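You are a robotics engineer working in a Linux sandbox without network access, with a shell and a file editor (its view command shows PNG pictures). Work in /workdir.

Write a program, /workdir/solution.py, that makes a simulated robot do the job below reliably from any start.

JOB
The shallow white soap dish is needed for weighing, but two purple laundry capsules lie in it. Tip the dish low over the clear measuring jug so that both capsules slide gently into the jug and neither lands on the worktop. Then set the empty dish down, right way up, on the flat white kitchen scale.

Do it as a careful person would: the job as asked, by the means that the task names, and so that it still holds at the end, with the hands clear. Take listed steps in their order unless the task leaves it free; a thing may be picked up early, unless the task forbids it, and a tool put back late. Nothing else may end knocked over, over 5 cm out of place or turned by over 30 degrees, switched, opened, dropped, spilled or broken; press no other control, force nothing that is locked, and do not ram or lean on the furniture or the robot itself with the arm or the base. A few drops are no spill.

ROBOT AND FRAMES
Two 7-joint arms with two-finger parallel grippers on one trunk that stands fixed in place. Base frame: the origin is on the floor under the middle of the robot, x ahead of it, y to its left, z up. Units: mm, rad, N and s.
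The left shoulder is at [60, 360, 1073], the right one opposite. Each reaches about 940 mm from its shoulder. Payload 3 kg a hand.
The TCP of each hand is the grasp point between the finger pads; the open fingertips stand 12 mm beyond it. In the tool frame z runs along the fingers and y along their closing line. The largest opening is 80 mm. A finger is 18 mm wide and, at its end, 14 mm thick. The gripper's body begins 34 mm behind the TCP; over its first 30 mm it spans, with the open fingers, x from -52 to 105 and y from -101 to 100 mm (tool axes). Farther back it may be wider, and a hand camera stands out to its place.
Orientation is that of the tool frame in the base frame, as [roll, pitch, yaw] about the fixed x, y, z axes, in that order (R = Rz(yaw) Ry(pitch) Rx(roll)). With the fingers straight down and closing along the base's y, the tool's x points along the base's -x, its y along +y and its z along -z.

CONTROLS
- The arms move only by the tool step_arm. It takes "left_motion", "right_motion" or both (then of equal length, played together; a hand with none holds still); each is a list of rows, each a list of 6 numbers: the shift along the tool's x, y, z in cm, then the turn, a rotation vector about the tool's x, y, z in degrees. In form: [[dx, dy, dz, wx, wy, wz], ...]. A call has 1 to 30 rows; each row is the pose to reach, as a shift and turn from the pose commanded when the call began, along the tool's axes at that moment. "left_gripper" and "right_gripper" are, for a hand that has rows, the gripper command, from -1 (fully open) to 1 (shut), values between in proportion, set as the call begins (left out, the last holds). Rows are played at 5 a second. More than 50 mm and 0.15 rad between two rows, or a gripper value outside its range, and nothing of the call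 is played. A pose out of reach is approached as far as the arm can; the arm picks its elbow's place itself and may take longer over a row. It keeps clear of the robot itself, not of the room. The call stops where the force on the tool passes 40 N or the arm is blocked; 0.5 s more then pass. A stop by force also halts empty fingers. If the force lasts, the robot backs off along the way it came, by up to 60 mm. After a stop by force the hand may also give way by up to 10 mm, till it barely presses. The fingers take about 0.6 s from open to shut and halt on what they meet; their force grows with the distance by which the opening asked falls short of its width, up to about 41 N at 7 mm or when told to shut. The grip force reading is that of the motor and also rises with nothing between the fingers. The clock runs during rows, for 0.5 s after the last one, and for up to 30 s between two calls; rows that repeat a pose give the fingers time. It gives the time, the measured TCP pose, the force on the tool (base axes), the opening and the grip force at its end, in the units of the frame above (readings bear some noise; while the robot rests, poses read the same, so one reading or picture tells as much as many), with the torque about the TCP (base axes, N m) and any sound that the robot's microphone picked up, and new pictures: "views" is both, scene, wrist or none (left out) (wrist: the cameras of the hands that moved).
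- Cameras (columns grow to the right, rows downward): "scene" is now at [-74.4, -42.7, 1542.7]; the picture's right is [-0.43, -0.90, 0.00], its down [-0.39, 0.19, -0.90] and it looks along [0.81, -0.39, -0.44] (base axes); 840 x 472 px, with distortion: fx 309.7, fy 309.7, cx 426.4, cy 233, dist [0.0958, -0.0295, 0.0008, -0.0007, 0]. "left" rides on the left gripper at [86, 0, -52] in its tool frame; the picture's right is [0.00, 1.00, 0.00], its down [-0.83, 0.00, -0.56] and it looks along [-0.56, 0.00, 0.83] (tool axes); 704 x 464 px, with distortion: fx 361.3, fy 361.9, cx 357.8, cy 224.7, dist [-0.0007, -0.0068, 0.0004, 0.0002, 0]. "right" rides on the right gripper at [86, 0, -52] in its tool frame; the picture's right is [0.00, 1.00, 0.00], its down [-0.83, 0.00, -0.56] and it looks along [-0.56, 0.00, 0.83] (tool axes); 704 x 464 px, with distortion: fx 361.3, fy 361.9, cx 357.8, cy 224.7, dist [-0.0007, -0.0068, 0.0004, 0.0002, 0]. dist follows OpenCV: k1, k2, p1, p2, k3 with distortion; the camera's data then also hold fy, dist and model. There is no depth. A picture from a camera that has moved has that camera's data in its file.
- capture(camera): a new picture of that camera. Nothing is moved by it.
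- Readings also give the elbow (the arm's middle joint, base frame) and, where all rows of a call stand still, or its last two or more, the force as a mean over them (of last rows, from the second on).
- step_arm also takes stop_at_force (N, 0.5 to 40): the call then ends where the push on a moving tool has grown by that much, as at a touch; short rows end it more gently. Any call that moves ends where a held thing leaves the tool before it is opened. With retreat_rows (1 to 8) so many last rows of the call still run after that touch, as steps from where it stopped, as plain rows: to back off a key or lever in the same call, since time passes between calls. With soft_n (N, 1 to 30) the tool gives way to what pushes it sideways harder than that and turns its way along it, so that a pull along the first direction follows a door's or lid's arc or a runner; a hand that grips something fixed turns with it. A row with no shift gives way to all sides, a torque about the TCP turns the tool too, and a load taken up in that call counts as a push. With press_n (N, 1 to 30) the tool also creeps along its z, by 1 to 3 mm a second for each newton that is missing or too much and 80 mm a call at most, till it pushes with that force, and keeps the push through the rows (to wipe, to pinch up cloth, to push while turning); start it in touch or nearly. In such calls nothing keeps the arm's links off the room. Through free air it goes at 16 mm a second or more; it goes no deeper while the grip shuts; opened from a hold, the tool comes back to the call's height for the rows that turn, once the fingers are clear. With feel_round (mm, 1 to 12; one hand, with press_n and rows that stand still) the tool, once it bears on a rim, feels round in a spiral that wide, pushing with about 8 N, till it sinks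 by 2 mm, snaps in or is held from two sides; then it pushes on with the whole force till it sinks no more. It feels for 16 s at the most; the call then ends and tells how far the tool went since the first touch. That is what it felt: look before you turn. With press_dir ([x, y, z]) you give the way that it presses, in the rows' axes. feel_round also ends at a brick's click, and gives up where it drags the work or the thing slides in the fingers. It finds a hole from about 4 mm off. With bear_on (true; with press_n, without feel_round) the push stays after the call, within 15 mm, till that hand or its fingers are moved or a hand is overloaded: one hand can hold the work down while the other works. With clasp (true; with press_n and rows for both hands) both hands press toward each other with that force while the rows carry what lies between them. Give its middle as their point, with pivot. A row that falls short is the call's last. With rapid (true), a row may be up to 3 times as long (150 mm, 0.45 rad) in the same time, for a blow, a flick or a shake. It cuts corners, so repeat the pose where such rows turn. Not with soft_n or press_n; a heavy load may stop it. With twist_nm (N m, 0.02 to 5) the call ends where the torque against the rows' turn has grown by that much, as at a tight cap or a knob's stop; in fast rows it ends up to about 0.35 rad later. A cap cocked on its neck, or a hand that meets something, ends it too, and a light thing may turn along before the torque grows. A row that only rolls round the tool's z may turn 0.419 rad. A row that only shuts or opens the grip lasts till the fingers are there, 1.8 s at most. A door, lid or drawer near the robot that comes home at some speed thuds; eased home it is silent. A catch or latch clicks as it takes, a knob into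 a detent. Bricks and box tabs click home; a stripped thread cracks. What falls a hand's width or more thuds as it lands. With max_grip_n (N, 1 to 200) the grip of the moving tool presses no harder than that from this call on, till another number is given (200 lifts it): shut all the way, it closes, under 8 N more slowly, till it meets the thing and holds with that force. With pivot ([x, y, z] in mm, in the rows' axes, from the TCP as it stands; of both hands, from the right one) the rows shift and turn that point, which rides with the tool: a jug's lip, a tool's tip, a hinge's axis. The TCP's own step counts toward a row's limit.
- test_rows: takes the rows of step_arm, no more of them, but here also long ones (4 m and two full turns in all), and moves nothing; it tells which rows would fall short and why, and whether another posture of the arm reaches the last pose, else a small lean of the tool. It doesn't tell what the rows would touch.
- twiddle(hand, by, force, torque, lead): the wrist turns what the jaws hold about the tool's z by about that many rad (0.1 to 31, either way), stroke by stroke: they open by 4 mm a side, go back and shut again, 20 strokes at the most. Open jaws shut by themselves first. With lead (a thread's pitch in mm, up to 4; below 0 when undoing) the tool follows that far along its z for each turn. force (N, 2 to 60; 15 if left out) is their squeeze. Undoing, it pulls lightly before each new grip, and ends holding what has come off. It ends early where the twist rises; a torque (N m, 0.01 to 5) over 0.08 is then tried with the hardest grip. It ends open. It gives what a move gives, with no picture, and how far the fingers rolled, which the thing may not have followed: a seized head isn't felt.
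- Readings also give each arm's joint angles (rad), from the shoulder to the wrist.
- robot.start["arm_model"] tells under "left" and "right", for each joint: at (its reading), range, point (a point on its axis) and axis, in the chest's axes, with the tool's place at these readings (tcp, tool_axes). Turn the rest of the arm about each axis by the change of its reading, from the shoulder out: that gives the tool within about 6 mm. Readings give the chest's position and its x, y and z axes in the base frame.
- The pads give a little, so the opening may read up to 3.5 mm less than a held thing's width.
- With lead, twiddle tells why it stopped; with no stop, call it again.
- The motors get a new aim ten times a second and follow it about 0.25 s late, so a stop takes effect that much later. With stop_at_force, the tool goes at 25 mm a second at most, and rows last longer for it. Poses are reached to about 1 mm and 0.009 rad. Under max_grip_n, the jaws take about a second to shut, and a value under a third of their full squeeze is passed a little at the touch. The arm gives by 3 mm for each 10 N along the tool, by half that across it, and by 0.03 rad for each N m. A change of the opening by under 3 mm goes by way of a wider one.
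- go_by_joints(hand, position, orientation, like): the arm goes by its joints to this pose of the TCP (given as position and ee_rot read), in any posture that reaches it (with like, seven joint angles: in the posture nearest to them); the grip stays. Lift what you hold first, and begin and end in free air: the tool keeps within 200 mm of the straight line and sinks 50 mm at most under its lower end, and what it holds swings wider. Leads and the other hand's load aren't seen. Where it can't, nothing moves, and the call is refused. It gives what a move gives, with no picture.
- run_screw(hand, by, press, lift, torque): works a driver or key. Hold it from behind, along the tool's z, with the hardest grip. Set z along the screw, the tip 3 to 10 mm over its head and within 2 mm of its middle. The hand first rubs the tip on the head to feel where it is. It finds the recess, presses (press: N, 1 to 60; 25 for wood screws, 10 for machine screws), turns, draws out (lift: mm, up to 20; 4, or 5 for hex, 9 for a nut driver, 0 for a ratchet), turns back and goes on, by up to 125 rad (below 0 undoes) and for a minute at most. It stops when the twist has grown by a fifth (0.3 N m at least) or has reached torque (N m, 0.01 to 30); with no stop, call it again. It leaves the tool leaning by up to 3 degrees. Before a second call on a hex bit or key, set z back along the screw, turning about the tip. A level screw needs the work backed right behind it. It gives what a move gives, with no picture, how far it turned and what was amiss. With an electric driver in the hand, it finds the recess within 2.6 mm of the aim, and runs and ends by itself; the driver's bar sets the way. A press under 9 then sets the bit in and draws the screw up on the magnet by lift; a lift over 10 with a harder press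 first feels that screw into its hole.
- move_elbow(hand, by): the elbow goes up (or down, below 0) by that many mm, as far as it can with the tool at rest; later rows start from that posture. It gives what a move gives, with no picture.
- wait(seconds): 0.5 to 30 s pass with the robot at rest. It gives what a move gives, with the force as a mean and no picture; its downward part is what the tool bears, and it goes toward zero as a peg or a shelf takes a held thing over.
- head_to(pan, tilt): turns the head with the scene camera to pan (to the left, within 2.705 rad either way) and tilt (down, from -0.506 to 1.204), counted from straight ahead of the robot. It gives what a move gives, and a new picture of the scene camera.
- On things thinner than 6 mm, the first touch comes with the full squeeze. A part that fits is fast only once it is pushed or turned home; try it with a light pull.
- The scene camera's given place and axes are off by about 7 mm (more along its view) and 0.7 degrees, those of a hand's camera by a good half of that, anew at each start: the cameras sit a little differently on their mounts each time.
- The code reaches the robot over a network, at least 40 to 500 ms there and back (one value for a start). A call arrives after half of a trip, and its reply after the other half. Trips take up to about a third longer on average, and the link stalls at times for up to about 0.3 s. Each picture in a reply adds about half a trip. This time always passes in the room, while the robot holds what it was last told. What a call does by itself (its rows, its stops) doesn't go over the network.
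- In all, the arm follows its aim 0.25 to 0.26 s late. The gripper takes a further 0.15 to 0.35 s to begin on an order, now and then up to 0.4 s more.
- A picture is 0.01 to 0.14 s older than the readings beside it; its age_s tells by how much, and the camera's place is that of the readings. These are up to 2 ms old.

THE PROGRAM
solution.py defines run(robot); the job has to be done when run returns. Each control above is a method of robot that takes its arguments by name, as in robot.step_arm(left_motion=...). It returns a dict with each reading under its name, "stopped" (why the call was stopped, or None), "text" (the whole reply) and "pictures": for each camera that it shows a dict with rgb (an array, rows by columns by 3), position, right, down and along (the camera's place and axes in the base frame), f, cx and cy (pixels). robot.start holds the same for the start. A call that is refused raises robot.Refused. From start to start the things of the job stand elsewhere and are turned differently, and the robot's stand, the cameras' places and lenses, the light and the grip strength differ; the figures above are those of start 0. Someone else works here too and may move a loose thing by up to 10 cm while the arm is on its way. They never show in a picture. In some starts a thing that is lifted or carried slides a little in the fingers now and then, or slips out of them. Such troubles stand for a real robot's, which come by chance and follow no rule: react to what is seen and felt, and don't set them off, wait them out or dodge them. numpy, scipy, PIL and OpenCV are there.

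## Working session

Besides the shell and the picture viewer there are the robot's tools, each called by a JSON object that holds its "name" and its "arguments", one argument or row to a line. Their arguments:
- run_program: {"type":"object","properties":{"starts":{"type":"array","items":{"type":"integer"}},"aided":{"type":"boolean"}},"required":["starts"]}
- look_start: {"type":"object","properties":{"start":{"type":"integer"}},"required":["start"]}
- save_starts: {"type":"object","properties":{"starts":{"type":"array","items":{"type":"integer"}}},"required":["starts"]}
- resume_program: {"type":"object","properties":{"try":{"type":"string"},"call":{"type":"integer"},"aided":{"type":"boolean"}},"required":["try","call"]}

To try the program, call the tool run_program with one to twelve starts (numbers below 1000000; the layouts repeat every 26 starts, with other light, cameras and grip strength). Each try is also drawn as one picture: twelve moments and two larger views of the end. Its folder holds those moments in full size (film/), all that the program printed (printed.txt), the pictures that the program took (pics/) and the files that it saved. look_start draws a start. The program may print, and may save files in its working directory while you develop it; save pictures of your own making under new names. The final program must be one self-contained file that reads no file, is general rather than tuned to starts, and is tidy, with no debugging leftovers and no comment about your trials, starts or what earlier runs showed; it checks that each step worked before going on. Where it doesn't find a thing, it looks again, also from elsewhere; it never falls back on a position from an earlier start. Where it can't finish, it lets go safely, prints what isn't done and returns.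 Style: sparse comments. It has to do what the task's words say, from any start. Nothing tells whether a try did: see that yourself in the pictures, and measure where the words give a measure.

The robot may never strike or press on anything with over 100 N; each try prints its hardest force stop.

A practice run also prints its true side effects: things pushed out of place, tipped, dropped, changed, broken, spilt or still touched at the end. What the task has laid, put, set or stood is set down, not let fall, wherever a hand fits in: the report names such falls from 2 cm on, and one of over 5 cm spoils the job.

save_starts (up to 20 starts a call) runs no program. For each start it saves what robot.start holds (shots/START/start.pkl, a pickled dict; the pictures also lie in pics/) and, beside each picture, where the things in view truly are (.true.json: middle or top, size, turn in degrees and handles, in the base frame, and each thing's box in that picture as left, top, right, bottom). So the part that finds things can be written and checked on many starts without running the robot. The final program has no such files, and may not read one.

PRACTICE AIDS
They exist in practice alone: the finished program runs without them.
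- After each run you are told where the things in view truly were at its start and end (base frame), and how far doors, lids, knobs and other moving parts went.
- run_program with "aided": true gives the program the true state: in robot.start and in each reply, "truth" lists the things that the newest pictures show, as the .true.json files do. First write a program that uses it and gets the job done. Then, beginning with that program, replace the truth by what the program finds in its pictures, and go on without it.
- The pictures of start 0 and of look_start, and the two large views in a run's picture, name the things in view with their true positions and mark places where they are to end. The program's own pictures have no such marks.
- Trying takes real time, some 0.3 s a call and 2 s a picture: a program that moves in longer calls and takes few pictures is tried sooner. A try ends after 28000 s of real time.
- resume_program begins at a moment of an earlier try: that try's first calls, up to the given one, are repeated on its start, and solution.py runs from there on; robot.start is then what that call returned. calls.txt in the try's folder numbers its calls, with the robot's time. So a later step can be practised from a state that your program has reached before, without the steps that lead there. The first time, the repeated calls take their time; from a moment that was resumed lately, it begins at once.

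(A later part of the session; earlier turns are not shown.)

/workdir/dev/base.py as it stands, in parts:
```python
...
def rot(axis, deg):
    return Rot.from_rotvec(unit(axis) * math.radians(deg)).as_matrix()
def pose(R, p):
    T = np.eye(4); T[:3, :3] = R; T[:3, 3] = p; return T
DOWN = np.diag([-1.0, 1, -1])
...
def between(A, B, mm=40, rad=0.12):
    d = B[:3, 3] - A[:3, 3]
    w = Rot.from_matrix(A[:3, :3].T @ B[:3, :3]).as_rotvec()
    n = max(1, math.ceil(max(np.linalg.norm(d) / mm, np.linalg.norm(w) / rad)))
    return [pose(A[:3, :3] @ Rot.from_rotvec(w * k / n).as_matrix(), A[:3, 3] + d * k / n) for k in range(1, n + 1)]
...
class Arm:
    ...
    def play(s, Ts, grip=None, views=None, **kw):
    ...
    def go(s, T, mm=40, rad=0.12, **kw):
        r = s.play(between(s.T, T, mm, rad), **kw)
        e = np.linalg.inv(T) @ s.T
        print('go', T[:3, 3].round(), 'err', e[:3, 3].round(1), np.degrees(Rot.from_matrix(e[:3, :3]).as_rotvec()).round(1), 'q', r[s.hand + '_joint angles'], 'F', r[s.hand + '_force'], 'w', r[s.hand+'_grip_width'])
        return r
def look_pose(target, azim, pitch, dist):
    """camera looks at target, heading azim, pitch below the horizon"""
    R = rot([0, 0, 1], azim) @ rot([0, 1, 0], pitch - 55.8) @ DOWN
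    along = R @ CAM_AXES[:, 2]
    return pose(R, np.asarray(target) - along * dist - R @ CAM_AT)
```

{"name": "run_program", "arguments": {
  "starts": [1],
  "aided": true
}}

```text
start 1: the program ran to its end; ended at 25 s after 11 calls; force stops 0; side effects: none; picture: runs/004_start1/film.png
truly, at the start (base frame, mm): soap dish middle [623.0, -171.0, 922.0], turned 45.0 degrees; measuring jug middle [708.0, -305.0, 982.0], turned 27.0 degrees; laundry capsule middle [607.0, -186.0, 929.0], turned 45.0 degrees; laundry capsule middle [638.0, -155.0, 929.0], turned 45.0 degrees; kitchen scale pan top [820.0, -84.0, 928.0], turned -135.0 degrees
truly, at the end (base frame, mm): soap dish middle [623.0, -171.0, 922.0], turned 45.0 degrees; measuring jug middle [708.0, -305.0, 982.0], turned 27.0 degrees; laundry capsule middle [607.0, -186.0, 929.0], turned 45.0 degrees; laundry capsule middle [638.0, -155.0, 929.0], turned 45.0 degrees; kitchen scale pan top [820.0, -84.0, 928.0], turned -135.0 degrees; kitchen scale tare button middle [707.0, -50.0, 929.0], slid to -0.0 (shut 0.0, open 2.0); kitchen scale middle [807.0, -72.0, 919.0], turned -135.0 degrees; sponge middle [913.0, -418.0, 926.0]; top laundry counter drawer middle [899.0, -199.0, 780.0], slid to 0.0 (shut 0.0, open 475.0)
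truly, parts that move: kitchen scale tare button slides from 0 (shut) to 2 (open) mm: -0 at the start, -0 to -0 on the way, -0 at the end; top laundry counter drawer slides from 0 (shut) to 475 (open) mm: 0 at the start, 0 to 0 on the way, 0 at the end
19.0], 'yaw': 45.0, 'tilt': 0, 'foot_top_z': [919.0, 938.0]}, {'name': 'kitchen scale pan', 'top': [820.0, -84.0, 928.0], 'size': [146.0, 140.0], 'yaw': -135.0}]
go [ 581. -171. 1161.] err [-0.8 -0.4 -0.4] [0.1 0.  0.1] q [0.124, 0.14, 0.211, 1.627, 0.051, 1.613, 0.333] F [0.6, 0.9, 1.2] w 80.1
go [ 649. -197. 1062.] err [1.6 0.9 0.1] [-0.   0.   0.1] q [0.035, 0.412, 0.115, 1.529, 0.398, 1.557, 0.859] F [0.2, 0.8, -0.1] w 80.1
go [ 603. -151. 1035.] err [-0.8 -1.1  1.2] [-0.1 -0.  -0. ] q [0.25, 0.133, 0.122, 2.002, -0.035, 1.002, 1.175] F [-1.1, 0.5, 0.0] w 80.1
go [ 547.  -95. 1033.] err [ 0.4  0.9 -1. ] [-0.3  0.1  0.1] q [0.41, 0.033, 0.201, 2.169, -0.569, 0.932, 1.74] F [1.0, -0.1, 0.0] w 80.1
go [ 534. -212. 1042.] err [ 0.5 -0.4  0.4] [-0.1  0.1 -0. ] q [0.527, -0.258, -0.237, 2.555, -0.012, 0.482, -0.14] F [0.3, 0.1, 1.3] w 80.1
go [ 590. -305. 1270.] err [ 0.8 -0.4 -1. ] [ 0.2 -0.  -0.1] q [0.377, -0.014, -0.272, 1.553, 0.002, 1.676, 0.103] F [0.4, -0.2, -0.2] w 80.1
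go [ 545. -211. 1165.] err [-1.3 -0.   0.3] [ 0.3 -0.3  0.2] q [0.393, -0.293, -0.01, 2.22, -0.347, 1.014, 1.066] F [0.7, 0.4, 0.2] w 80.1
go [ 523. -272. 1165.] err [0.5 1.3 0.7] [-0.2  0.1 -0.2] q [0.468, -0.471, -0.211, 2.398, -0.312, 0.897, 0.592] F [-0.2, -0.6, -0.2] w 80.1
go [ 606. -305. 1169.] err [-0.3 -0.2 -0.3] [-0.6  0.1 -0. ] q [0.515, -0.113, -0.396, 1.962, -0.049, 1.183, 0.134] F [-0.2, -0.4, 2.0] w 80.1
go [ 708. -305. 1224.] err [11.1 -0.1 15.4] [ 0.2 -4.9  0.4] q [0.204, 0.789, -0.394, 0.485, 0.295, 2.232, 0.023] F [0.3, 0.8, 0.1] w 80.1
go [ 733. -116. 1173.] err [-0.2  0.8  1.5] [-0.1 -0.   0.1] q [0.497, 0.752, -0.34, 0.702, 0.229, 1.787, -0.068] F [0.6, 0.1, 0.0] w 80.1
t: 25.1
left_position: [335.1, 26.1, 1386.1]
left_ee_rot: [-3.141, 0.0, -3.142]
left_force: [0.5, -0.6, 0.1]
left_ft_torque: [-0.03, 0.06, -0.01]
left_grip_width: 79.7
left_grasp_force: 0.1
left_joint angles: [0.572, -0.255, 0.241, 1.513, 0.063, 1.876, 0.826]
left_elbow: [45.4, 344.9, 1398.3]
right_position: [732.4, -115.0, 1171.4]
right_ee_rot: [3.14, -0.073, -2.795]
right_force: [0.6, 0.1, 0.0]
right_ft_torque: [-0.03, 0.0, 0.01]
right_grip_width: 80.1
right_grasp_force: 0.0
right_joint angles: [0.497, 0.752, -0.34, 0.702, 0.229, 1.787, -0.068]
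right_elbow: [314.1, -254.4, 1250.3]
right joints allow a turn about the tool's z of: [2.094, -3.665]
chest position: [0.0, 0.1, 1073.2]
chest axes: [[1.0, 0.0002, -0.0002], [-0.0002, 1.0, -0.0002], [0.0002, 0.0002, 1.0]]
head pan, tilt: [-0.511, 0.517]
```

```bash
cd /workdir; ls runs/004_start1 runs/004_start1/pics; cat runs/004_start1/calls.txt | cut -c1-200 | head -5; cat > dev/mont.py <<'E'
import sys,cv2,numpy as np
out=sys.argv[1]; cols=int(sys.argv[2]); sc=float(sys.argv[3]); fs=sys.argv[4:]
ims=[cv2.imread(f) for f in fs]
h,w=ims[0].shape[:2]
ims=[cv2.resize(i,(int(w*sc),int(h*sc)),interpolation=cv2.INTER_AREA if sc<1 else cv2.INTER_CUBIC) for i in ims]
for i,f in zip(ims,fs): cv2.putText(i,f[-34:],(4,14),0,0.45,(0,255,255),1)
while len(ims)%cols: ims.append(ims[0]*0)
cv2.imwrite(out,np.vstack([np.hstack(ims[i:i+cols]) for i in range(0,len(ims),cols)]))
E
python3 dev/mont.py pics/a.png 2 1 runs/004_start1/pics/00[2-5]_right.png;  python3 dev/mont.py pics/b.png 2 1 runs/004_start1/pics/00[6-9]_right.png runs/004_start1/pics/01[01]_right.png
```

```text
runs/004_start1:
calls.txt
film
film.png
pics
printed.txt
solution.py
views.pkl

runs/004_start1/pics:
000_left.json
000_left.png
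000_right.json
000_right.png
000_scene.json
000_scene.png
001_right.json
001_right.png
002_right.json
002_right.png
004_right.json
004_right.png
005_right.json
005_right.png
006_right.json
006_right.png
008_right.json
008_right.png
009_right.json
009_right.png
010_right.json
010_right.png
012_right.json
012_right.png
013_right.json
013_right.png
014_right.json
014_right.png
1 2.7 s step_arm
2 5.3 s step_arm
3 7.3 s step_arm
4 9.4 s step_arm
5 12.6 s step_arm
```

View /workdir/pics/a.png

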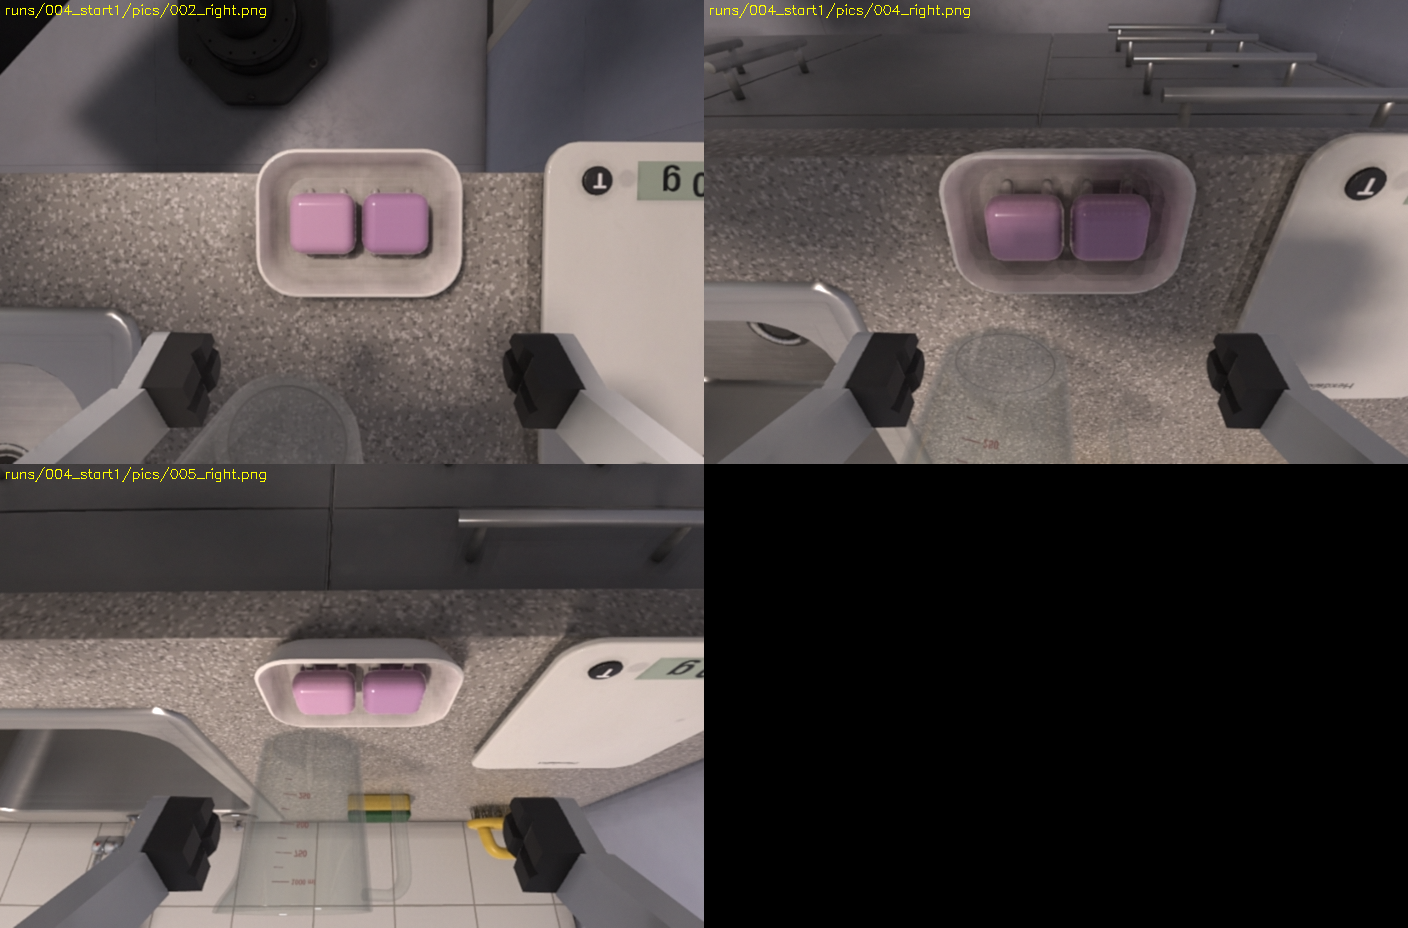

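View /workdir/pics/b.png

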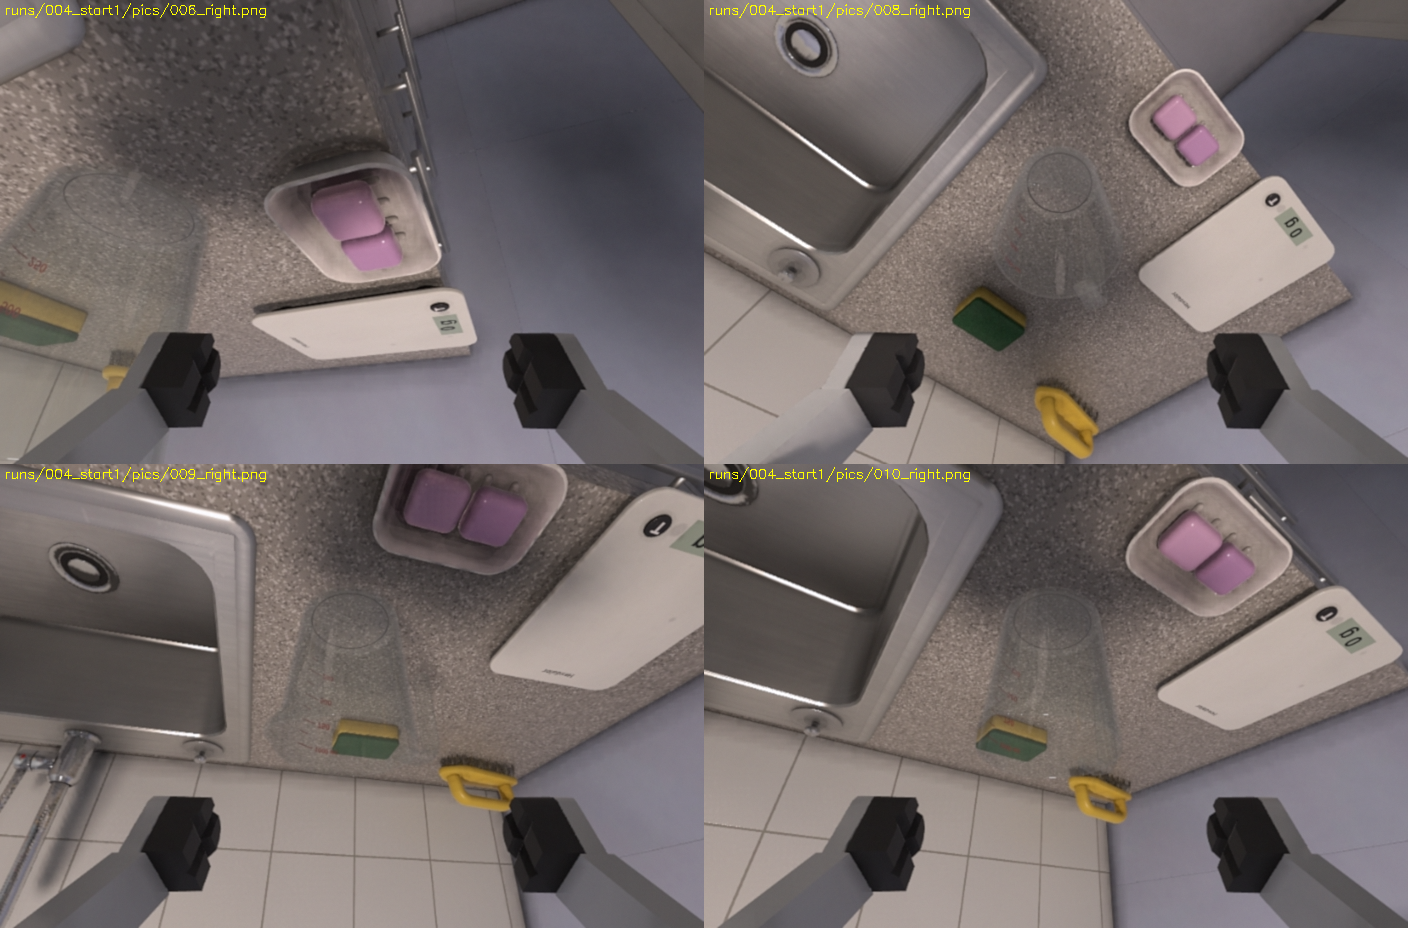

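```bash
cd /workdir; python3 - <<'E'
import cv2,numpy as np
a=cv2.imread('runs/004_start1/pics/005_right.png')
b=cv2.imread('runs/004_start1/pics/002_right.png')
A=cv2.resize(a[160:464,190:490],None,fx=3,fy=3,interpolation=cv2.INTER_CUBIC)
B=cv2.resize(b[130:434,210:510],None,fx=3,fy=3,interpolation=cv2.INTER_CUBIC)
cv2.imwrite('pics/a.png',np.hstack([A,B]))
E
```

```text
(no output)
```

View /workdir/pics/a.png

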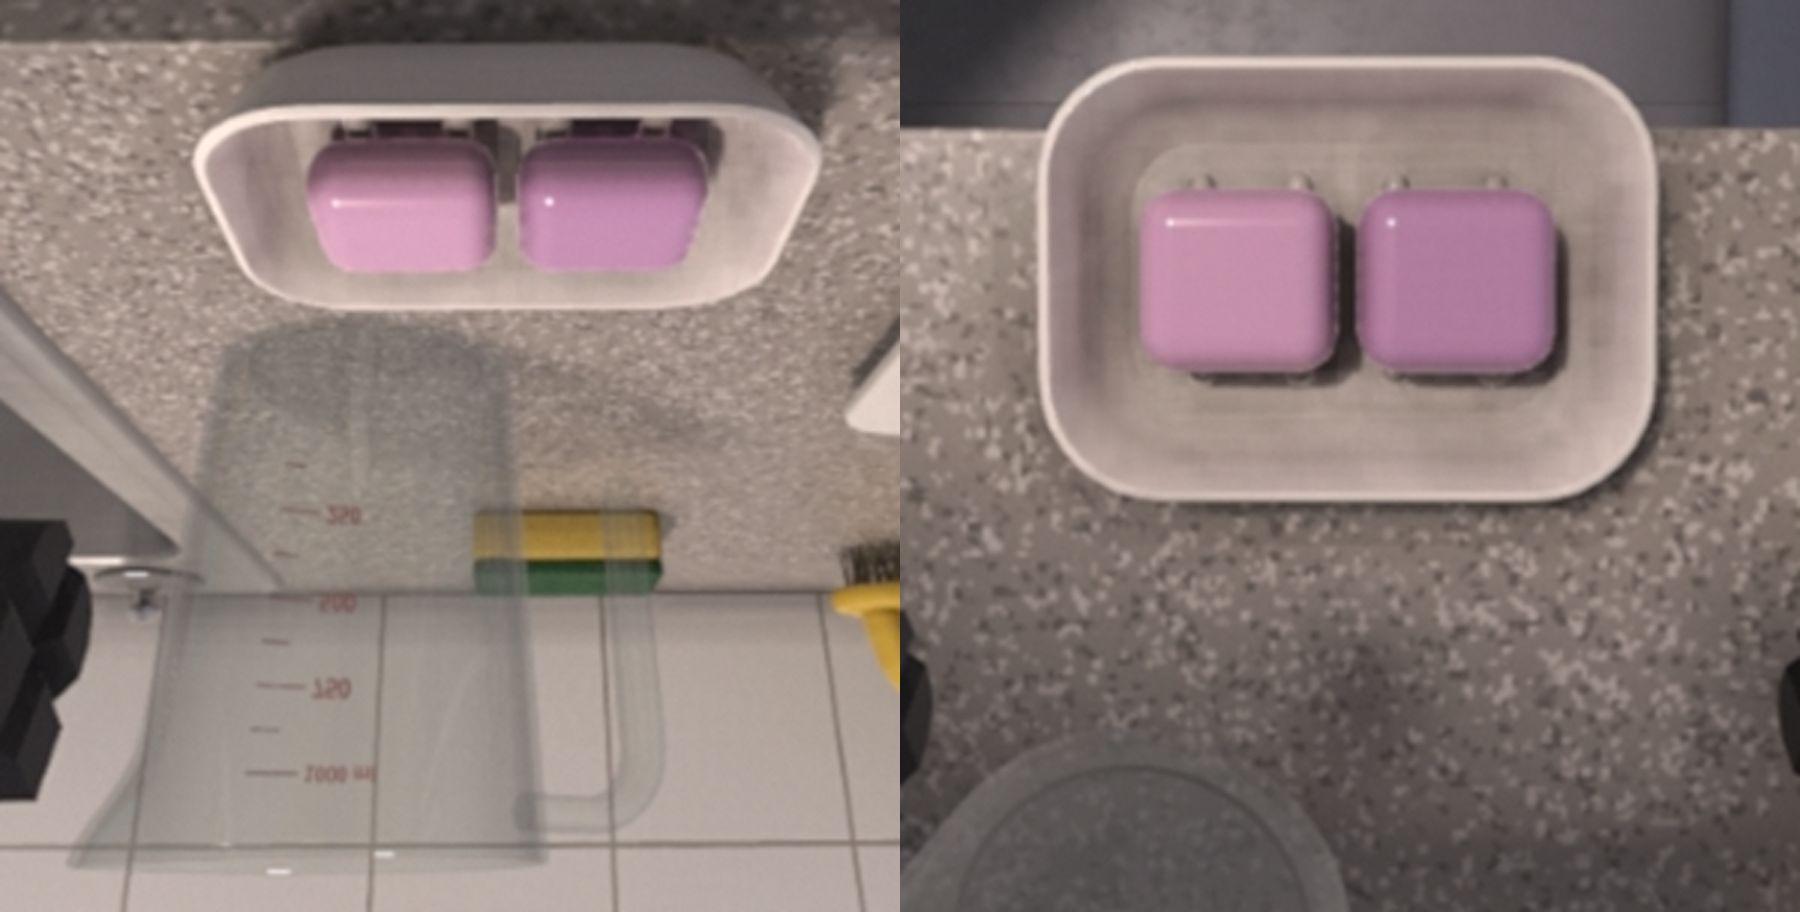

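```bash
cd /workdir; cat > dev/ex2.py <<'E'
def things(r):
    tr = r['truth']
    if isinstance(tr, dict): tr = tr['things']
    return tr
def show(r, tag):
    print(tag, [(t['name'][:4], t['centre'], t['yaw'], t['tilt']) for t in things(r) if 'centre' in t], 'w', r['right_grip_width'], r['right_grasp_force'], 'F', r['right_force'], r['right_ft_torque'], [l for l in r['text'].split('\n') if 'sound' in l or 'hear' in l])
def run(robot):
    T = {t['name']: t for t in things(robot.start)}
    D = np.array(T['soap dish']['centre']); J = np.array(T['measuring jug']['centre']); S = np.array(T['kitchen scale pan']['top'])
    a = Arm(robot, 'right'); b = Arm(robot, 'left')
    y = T['soap dish']['yaw']
    jy = T['measuring jug']['yaw']
    J = J - 10 * rot([0,0,1], jy)[:, 0]
    Wd = pose(rot([0, 0, 1], y), [D[0], D[1], 910])   # X = pour direction, Y = left of it (front)
    G = pose(rot([1, 0, 0], -15) @ rot([0, 1, 0], -12) @ DOWN, [-10, 42, 19])
    b.go(look_pose(D + [0, 0, 20], y - 90 - 20, 25, 330), views='wrist')
    pre = Wd @ G @ pose(np.eye(3), [0, 0, -60])
    show(a.go(pre, grip=1 - 2 * 13 / 80, views='wrist'), 'pre')
    show(a.go(Wd @ G, mm=10, stop_at_force=6, views='wrist'), 'down')
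    robot.capture(camera='left')
    show(a.play([a.T] * 5, grip=1, views='wrist'), 'shut')
    robot.capture(camera='left')
    W = Wd.copy(); W[2, 3] += 40
    show(a.go(W @ G, mm=10, views='wrist'), 'lift')
    robot.capture(camera='left')
    W[2, 3] += 150
    show(a.go(W @ G, mm=25, views='wrist'), 'lift')
    b.go(look_pose(J + [0, 0, 80], -50, 30, 420), views='wrist')
    az = -100
    lip = pose(np.eye(3), [-62, 0, -24])
    def at(phi, h):
        p = np.array([J[0], J[1], 1055 + h]) - 22 * rot([0, 0, 1], az)[:, 0]
        return pose(rot([0, 0, 1], az) @ rot([0, 1, 0], phi), p) @ lip @ G
    show(a.go(at(0, 45), mm=20, rad=0.1, views='wrist'), 'over')
    robot.capture(camera='left')
    for phi in [30, 50, 60, 70, 80, 90, 100, 110]:
        r = a.go(at(phi, 20 + 24 * max(0, math.cos(math.radians(phi)))), mm=15, rad=0.06)
        show(robot.capture(camera='left') | {k: v for k, v in r.items() if k.startswith('right_')}, phi)
E
cat dev/base.py dev/ex2.py > solution.py
```

```text
(no output)
```

{"name": "run_program", "arguments": {
  "starts": [1],
  "aided": true
}}

```text
start 1: the program crashed; ended at 7 s after 2 calls; force stops 0; side effects: none; picture: runs/005_start1/film.png
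truly, at the start (base frame, mm): soap dish middle [623.0, -171.0, 922.0], turned 45.0 degrees; measuring jug middle [708.0, -305.0, 982.0], turned 27.0 degrees; laundry capsule middle [607.0, -186.0, 929.0], turned 45.0 degrees; laundry capsule middle [638.0, -155.0, 929.0], turned 45.0 degrees; kitchen scale pan top [820.0, -84.0, 928.0], turned -135.0 degrees
truly, at the end (base frame, mm): soap dish middle [623.0, -171.0, 922.0], turned 45.0 degrees; measuring jug middle [708.0, -305.0, 982.0], turned 27.0 degrees; laundry capsule middle [607.0, -186.0, 929.0], turned 45.0 degrees; laundry capsule middle [638.0, -155.0, 929.0], turned 45.0 degrees; kitchen scale pan top [820.0, -84.0, 928.0], turned -135.0 degrees; kitchen scale tare button middle [707.0, -50.0, 929.0], slid to -0.0 (shut 0.0, open 2.0); kitchen scale middle [807.0, -72.0, 919.0], turned -135.0 degrees; top laundry counter drawer middle [899.0, -199.0, 780.0], slid to 0.0 (shut 0.0, open 475.0); sponge middle [913.0, -418.0, 926.0]
truly, parts that move: kitchen scale tare button slides from 0 (shut) to 2 (open) mm: -0 at the start, -0 to -0 on the way, -0 at the end; top laundry counter drawer slides from 0 (shut) to 475 (open) mm: 0 at the start, 0 to 0 on the way, 0 at the end
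go [ 539.    9. 1081.] err [-0.1  0.3 -0.1] [-0.3 -0.  -0.1] q [0.703, -0.044, -0.094, 2.246, 0.525, 0.52, -0.929] F [0.3, -0.8, -0.2] w 79.7
go [ 567. -146.  986.] err [-0.2 -0.8  0.9] [-0.1 -0.   0.2] q [0.173, 0.021, 0.234, 2.375, -0.361, 0.478, -0.103] F [0.0, -0.5, -0.5] w 13.0
Traceback (most recent call last):
  File "solution.py", line 73, in run
    show(a.go(pre, grip=1 - 2 * 13 / 80, views='wrist'), 'pre')
    ~~~~^^^^^^^^^^^^^^^^^^^^^^^^^^^^^^^^^^^^^^^^^^^^^^^^^^^^^^^
  File "solution.py", line 61, in show
    print(tag, [(t['name'][:4], t['centre'], t['yaw'], t['tilt']) for t in things(r) if 'centre' in t], 'w', r['right_grip_width'], r['right_grasp_force'], 'F', r['right_force'], r['right_ft_torque'], [l for l in r['text'].split('\n') if 'sound' in l or 'hear' in l])
                                             ~^^^^^^^
KeyError: 'yaw'
```

```bash
cd /workdir; sed -i "s/t\['yaw'\], t\['tilt'\]) for t in things(r) if 'centre' in t\]/t.get('yaw'), t.get('tilt')) for t in things(r) if t['name'] in ('soap dish','laundry capsule','measuring jug')]/" dev/ex2.py; cat dev/base.py dev/ex2.py > solution.py
```

```text
(no output)
```

{"name": "run_program", "arguments": {
  "starts": [1],
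  "aided": true
}}

```text
start 1: the program ran to its end; ended at 47 s after 28 calls; force stops 0; side effects: soap dish tipped; soap dish is still touched; pod is still touched; soap dish doesn't lie flat; picture: runs/006_start1/film.png
truly, at the start (base frame, mm): soap dish middle [623.0, -171.0, 922.0], turned 45.0 degrees; measuring jug middle [708.0, -305.0, 982.0], turned 27.0 degrees; laundry capsule middle [607.0, -186.0, 929.0], turned 45.0 degrees; laundry capsule middle [638.0, -155.0, 929.0], turned 45.0 degrees; kitchen scale pan top [820.0, -84.0, 928.0], turned -135.0 degrees
truly, at the end (base frame, mm): soap dish middle [703.0, -295.0, 1138.0], turned 80.0 degrees; measuring jug middle [708.0, -305.0, 982.0], turned 27.0 degrees; laundry capsule middle [683.0, -331.0, 1115.0], turned 77.0 degrees; laundry capsule middle [688.0, -309.0, 1077.0], turned 77.0 degrees; kitchen scale pan top [820.0, -84.0, 928.0], turned -135.0 degrees; kitchen scale tare button middle [707.0, -50.0, 929.0], slid to -0.0 (shut 0.0, open 2.0); sponge middle [913.0, -418.0, 926.0]; kitchen scale middle [807.0, -72.0, 919.0], turned -135.0 degrees; top laundry counter drawer middle [899.0, -199.0, 780.0], slid to 0.0 (shut 0.0, open 475.0); scrubbing brush middle [1127.0, -302.0, 952.0], turned -145.0 degrees; plug middle [824.0, -692.0, 926.0], turned -135.0 degrees
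truly, parts that move: kitchen scale tare button slides from 0 (shut) to 2 (open) mm: -0 at the start, -0 to -0 on the way, -0 at the end; top laundry counter drawer slides from 0 (shut) to 475 (open) mm: 0 at the start, 0 to 0 on the way, 0 at the end; second laundry counter drawer slides from 0 (shut) to 475 (open) mm: 0 at the start, 0 to 0 on the way, 0 at the end
28.0], -100.0, 51), ('meas', [708.0, -305.0, 982.0], 27.0, 0), ('laun', [711.0, -236.0, 1140.0], -106.0, 51), ('laun', [709.0, -261.0, 1109.0], -106.0, 51)] w 3.6 32.4 F [0.8, 0.0, -2.9] [-0.05, -0.09, -0.01] []
go [ 751. -255. 1147.] err [-0.8  0.1 -0.3] [ 0.2 -0.1  0.1] q [2.325, -1.059, -1.73, 1.227, -0.194, 1.436, 1.909] F [0.8, 1.1, -1.9] w 3.6
60 [('soap', [712.0, -245.0, 1133.0], -100.0, 60), ('meas', [708.0, -305.0, 982.0], 27.0, 0), ('laun', [709.0, -246.0, 1144.0], -108.0, 60), ('laun', [708.0, -266.0, 1110.0], -108.0, 60)] w 3.6 32.1 F [0.8, 1.1, -1.9] [-0.03, -0.09, -0.03] []
go [ 749. -266. 1149.] err [ 0.4 -0.7  0.1] [-0.2  0.1 -0. ] q [2.232, -1.136, -1.663, 1.316, -0.12, 1.354, 1.836] F [0.0, 0.0, -1.8] w 3.6
70 [('soap', [709.0, -252.0, 1136.0], -100.0, 70), ('meas', [708.0, -305.0, 982.0], 27.0, 0), ('laun', [706.0, -255.0, 1148.0], -111.0, 70), ('laun', [706.0, -269.0, 1110.0], -112.0, 70)] w 3.6 32.0 F [0.0, 0.0, -1.8] [-0.06, -0.11, 0.02] []
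go [ 747. -278. 1149.] err [ 0.5  0.2 -0.2] [ 0.  -0.1 -0.2] q [2.173, -1.225, -1.614, 1.368, -0.056, 1.307, 1.756] F [-0.3, 0.0, -1.5] w 3.6
80 [('soap', [709.0, -263.0, 1138.0], -99.0, 80), ('meas', [708.0, -305.0, 982.0], 27.0, 0), ('laun', [689.0, -304.0, 1138.0], 74.0, 111), ('laun', [702.0, -293.0, 1100.0], 74.0, 114)] w 3.6 31.7 F [-0.3, 0.0, -1.5] [-0.01, -0.09, 0.0] []
go [ 745. -290. 1147.] err [-0.3 -0.2 -0.7] [ 0.  -0.   0.3] q [2.124, -1.328, -1.576, 1.414, 0.012, 1.272, 1.676] F [0.1, -0.3, -2.5] w 3.6
90 [('soap', [707.0, -273.0, 1137.0], 131.0, 90), ('meas', [708.0, -305.0, 982.0], 27.0, 0), ('laun', [686.0, -314.0, 1129.0], 76.0, 120), ('laun', [700.0, -298.0, 1093.0], 76.0, 124)] w 3.6 31.5 F [0.1, -0.3, -2.5] [-0.05, -0.12, 0.03] []
go [ 743. -303. 1147.] err [ 0.3 -0.3  1.5] [ 0.  -0.1 -0. ] q [2.094, -1.429, -1.539, 1.442, 0.075, 1.255, 1.592] F [0.1, 0.7, -1.5] w 3.6
100 [('soap', [705.0, -283.0, 1139.0], 79.0, 100), ('meas', [708.0, -305.0, 982.0], 27.0, 0), ('laun', [684.0, -321.0, 1123.0], 77.0, 129), ('laun', [699.0, -300.0, 1091.0], 77.0, 133)] w 3.6 32.2 F [0.1, 0.7, -1.5] [-0.04, -0.09, 0.0] []
go [ 741. -315. 1144.] err [-0.8  0.3 -0.9] [ 0.1 -0.   0.1] q [2.075, -1.475, -1.564, 1.449, 0.222, 1.271, 1.463] F [0.3, -0.8, -1.7] w 3.6
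110 [('soap', [703.0, -295.0, 1138.0], 80.0, 110), ('meas', [708.0, -305.0, 982.0], 27.0, 0), ('laun', [683.0, -330.0, 1115.0], 77.0, 137), ('laun', [687.0, -309.0, 1077.0], 77.0, 109)] w 3.6 32.0 F [0.3, -0.8, -1.7] [-0.02, -0.1, -0.03] []
```

```bash
cd /workdir; cut -c1-330 runs/006_start1/printed.txt | head -18; ls runs/006_start1/pics/*.png | tr '\n' ' '; python3 dev/mont.py pics/a.png 4 0.65 $(ls runs/006_start1/pics/*.png | tail -n +4)
```

```text
go [ 539.    9. 1081.] err [-0.1  0.3 -0.1] [-0.3 -0.  -0.1] q [0.703, -0.044, -0.094, 2.246, 0.525, 0.52, -0.929] F [0.3, -0.8, -0.2] w 79.7
go [ 567. -146.  986.] err [-0.2 -0.8  0.9] [-0.1 -0.   0.2] q [0.173, 0.021, 0.234, 2.375, -0.361, 0.478, -0.103] F [0.0, -0.5, -0.5] w 13.0
pre [('soap', [623.0, -171.0, 922.0], 45.0, 0), ('meas', [708.0, -305.0, 982.0], 27.0, 0), ('laun', [607.0, -186.0, 929.0], 45.0, 0), ('laun', [638.0, -155.0, 929.0], 45.0, 0)] w 13.0 0.1 F [0.0, -0.5, -0.5] [0.0, 0.0, -0.03] []
go [ 586. -148.  929.] err [-0.7  0.2 -0.8] [-0.1 -0.1  0.2] q [0.18, 0.182, 0.192, 2.332, -0.513, 0.372, 0.01] F [-0.4, 0.9, -1.2] w 13.0
down [('soap', [623.0, -171.0, 922.0], 45.0, 0), ('meas', [708.0, -305.0, 982.0], 27.0, 0), ('laun', [608.0, -186.0, 929.0], 45.0, 0), ('laun', [638.0, -155.0, 929.0], 45.0, 0)] w 13.0 0.0 F [-0.4, 0.9, -1.2] [0.01, 0.01, -0.02] []
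shut [('soap', [623.0, -170.0, 923.0], 45.0, 2), ('meas', [708.0, -305.0, 982.0], 27.0, 0), ('laun', [608.0, -187.0, 930.0], 45.0, 2), ('laun', [639.0, -155.0, 930.0], 45.0, 2)] w 3.7 31.8 F [-0.7, -1.3, 4.0] [-0.31, -0.27, -0.03] []
go [ 586. -148.  969.] err [1.  1.8 2.6] [-0.4  0.2  0.3] q [0.162, 0.103, 0.225, 2.328, -0.398, 0.45, -0.089] F [0.3, 0.1, -1.4] w 3.6
lift [('soap', [621.0, -170.0, 955.0], 45.0, 4), ('meas', [708.0, -305.0, 982.0], 27.0, 0), ('laun', [606.0, -186.0, 962.0], 44.0, 4), ('laun', [637.0, -155.0, 962.0], 45.0, 4)] w 3.6 32.1 F [0.3, 0.1, -1.4] [0.03, 0.09, 0.0] []
go [ 586. -148. 1119.] err [-0.1 -1.1 -0.5] [-0.3 -0.1 -0.2] q [0.171, -0.119, 0.237, 2.168, -0.176, 0.806, -0.304] F [0.1, 0.1, -2.8] w 3.6
lift [('soap', [623.0, -171.0, 1109.0], 45.0, 4), ('meas', [708.0, -305.0, 982.0], 27.0, 0), ('laun', [608.0, -187.0, 1116.0], 45.0, 4), ('laun', [639.0, -156.0, 1116.0], 45.0, 4)] w 3.6 32.2 F [0.1, 0.1, -2.8] [0.05, 0.09, 0.0] []
go [ 530. -108. 1263.] err [83.8 44.4 68.8] [ 3.7 -1.6  7.5] q [0.707, -0.04, -0.026, 2.03, 0.232, 0.71, -0.48] F [-3.6, 11.9, -6.4] w 79.7
go [ 757. -224. 1095.] err [  6.5 -28.6   2.8] [ -4.8  -6.2 -21.9] q [2.862, -1.134, -1.621, 0.883, -1.309, 2.126, 1.906] F [0.9, -0.2, -2.4] w 3.6
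over [('soap', [692.0, -233.0, 1088.0], -77.0, 4), ('meas', [708.0, -305.0, 982.0], 27.0, 0), ('laun', [686.0, -211.0, 1095.0], -77.0, 4), ('laun', [696.0, -254.0, 1095.0], -77.0, 4)] w 3.6 32.2 F [0.9, -0.2, -2.4] [0.05, -0.08, 0.06] []
go [ 756. -231. 1127.] err [ 0.9 -1.5 -0.2] [-0.1  0.1  0.2] q [2.688, -0.946, -1.981, 0.916, -0.449, 1.726, 2.072] F [0.4, 1.2, -2.0] w 3.6
30 [('soap', [714.0, -227.0, 1114.0], -100.0, 31), ('meas', [708.0, -305.0, 982.0], 27.0, 0), ('laun', [712.0, -221.0, 1125.0], -103.0, 31), ('laun', [708.0, -256.0, 1104.0], -105.0, 31)] w 3.6 32.0 F [0.4, 1.2, -2.0] [-0.02, -0.13, 0.02] []
go [ 753. -246. 1142.] err [ 0.3  0.3 -0. ] [-0.1  0.3 -0.2] q [2.423, -1.002, -1.799, 1.148, -0.271, 1.51, 1.97] F [0.8, 0.0, -2.9] w 3.6
50 [('soap', [713.0, -237.0, 1128.0], -100.0, 51), ('meas', [708.0, -305.0, 982.0], 27.0, 0), ('laun', [711.0, -236.0, 1140.0], -106.0, 51), ('laun', [709.0, -261.0, 1109.0], -106.0, 51)] w 3.6 32.4 F [0.8, 0.0, -2.9] [-0.05, -0.09, -0.01] []
go [ 751. -255. 1147.] err [-0.8  0.1 -0.3] [ 0.2 -0.1  0.1] q [2.325, -1.059, -1.73, 1.227, -0.194, 1.436, 1.909] F [0.8, 1.1, -1.9] w 3.6
runs/006_start1/pics/000_left.png runs/006_start1/pics/000_right.png runs/006_start1/pics/000_scene.png runs/006_start1/pics/001_left.png runs/006_start1/pics/002_right.png runs/006_start1/pics/004_right.png runs/006_start1/pics/005_left.png runs/006_start1/pics/006_right.png runs/006_start1/pics/008_left.png runs/006_start1/pics/009_right.png runs/006_start1/pics/010_left.png runs/006_start1/pics/011_right.png runs/006_start1/pics/013_left.png runs/006_start1/pics/014_right.png runs/006_start1/pics/016_left.png runs/006_start1/pics/018_left.png runs/006_start1/pics/021_left.png runs/006_start1/pics/023_left.png runs/006_start1/pics/025_left.png runs/006_start1/pics/028_left.png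 runs/006_start1/pics/030_left.png runs/006_start1/pics/032_left.png runs/006_start1/pics/035_left.png 
```

View /workdir/pics/a.png

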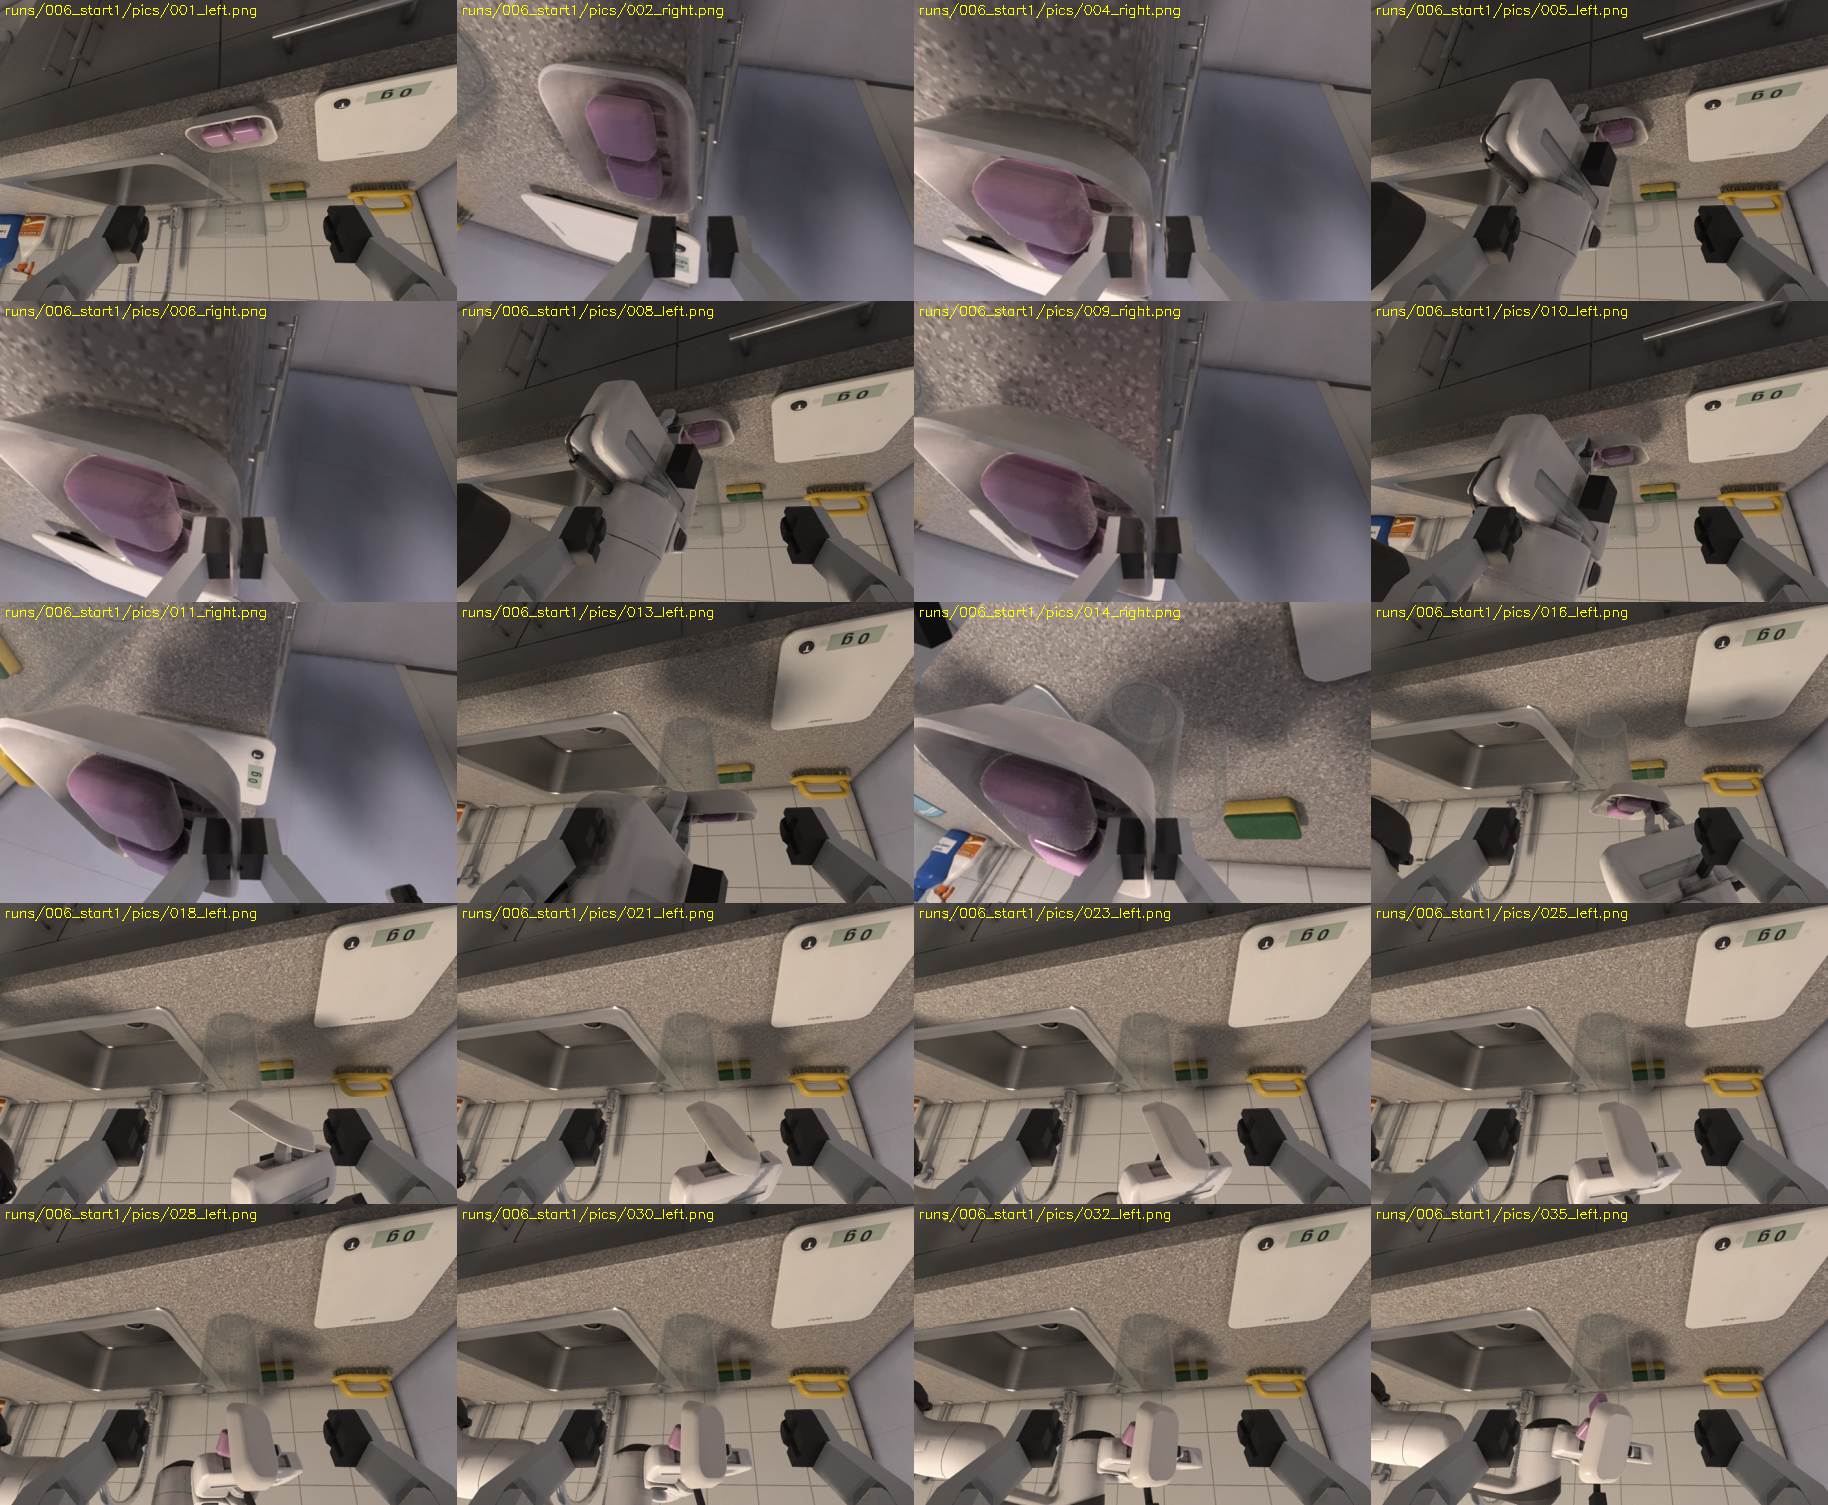

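```bash
cd /workdir; cat > dev/ex3.py <<'E'
def run(robot):
    a = Arm(robot, 'right')
    P = np.array([560., -480, 910])
    robot.head_to(pan=-0.6, tilt=0.8)
    a.go(look_pose(P, 0, 70, 400), grip=1 - 2 * 12 / 80, views='both')
    for roll, al in [(0, 0), (15, 25), (19, 25), (19, 35), (25, 25), (30, 0), (15, 45), (0, 60), (-19, 25), (-19, 35), (-30, 0), (-15, 45), (0, -30), (0, -45), (15, -30), (15, -45)]:
        R = rot([0, 0, 1], 60 if al >= 0 else 0) @ rot([1, 0, 0], -roll) @ rot([0, 1, 0], al) @ DOWN
        a.go(pose(R, P + [0, 0, 90]))
        a.play(between(a.T, pose(R, P + [0, 0, 50]), 20))
        r = a.play(between(a.T, pose(R, P + [0, 0, 5]), 2), stop_at_force=3)
        print('PROBE', roll, al, r['right_position'], r['right_force'], r['right_ft_torque'], r['stopped'])
        a.play(between(a.T, pose(R, P + [0, 0, 90]), 30))
E
cat dev/base.py dev/ex3.py > solution.py
python3 - <<'E'
import cv2,numpy as np
out=[]
for f in ['runs/004_start1/pics/008_right.png','runs/004_start1/pics/013_right.png','shots/3/pics/000_right.png','shots/4/pics/000_right.png']:
    im=cv2.imread(f).astype(np.float32)
    g=cv2.GaussianBlur(im,(0,0),1.2)+4
    L=np.log(g)
    c1=L[...,2]-L[...,1]; c2=L[...,2]-L[...,0]
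    y=np.log(cv2.cvtColor(im,cv2.COLOR_BGR2GRAY)+4)
    hp=cv2.GaussianBlur(y,(0,0),0.7)-cv2.GaussianBlur(y,(0,0),2)
    e=np.log(cv2.GaussianBlur(np.abs(hp),(0,0),2.5)+1e-3)
    n=lambda c,k:np.clip(128+(c-np.median(c[150:300,250:450]))*k,0,255).astype(np.uint8)
    out.append(np.hstack([x[60:380,150:550] for x in [im.astype(np.uint8)]+[cv2.cvtColor(z,cv2.COLOR_GRAY2BGR) for z in (n(c1,1500),n(c2,900),n(e,110))]]))
cv2.imwrite('pics/a.png',np.vstack(out))
E
```

```text
(no output)
```

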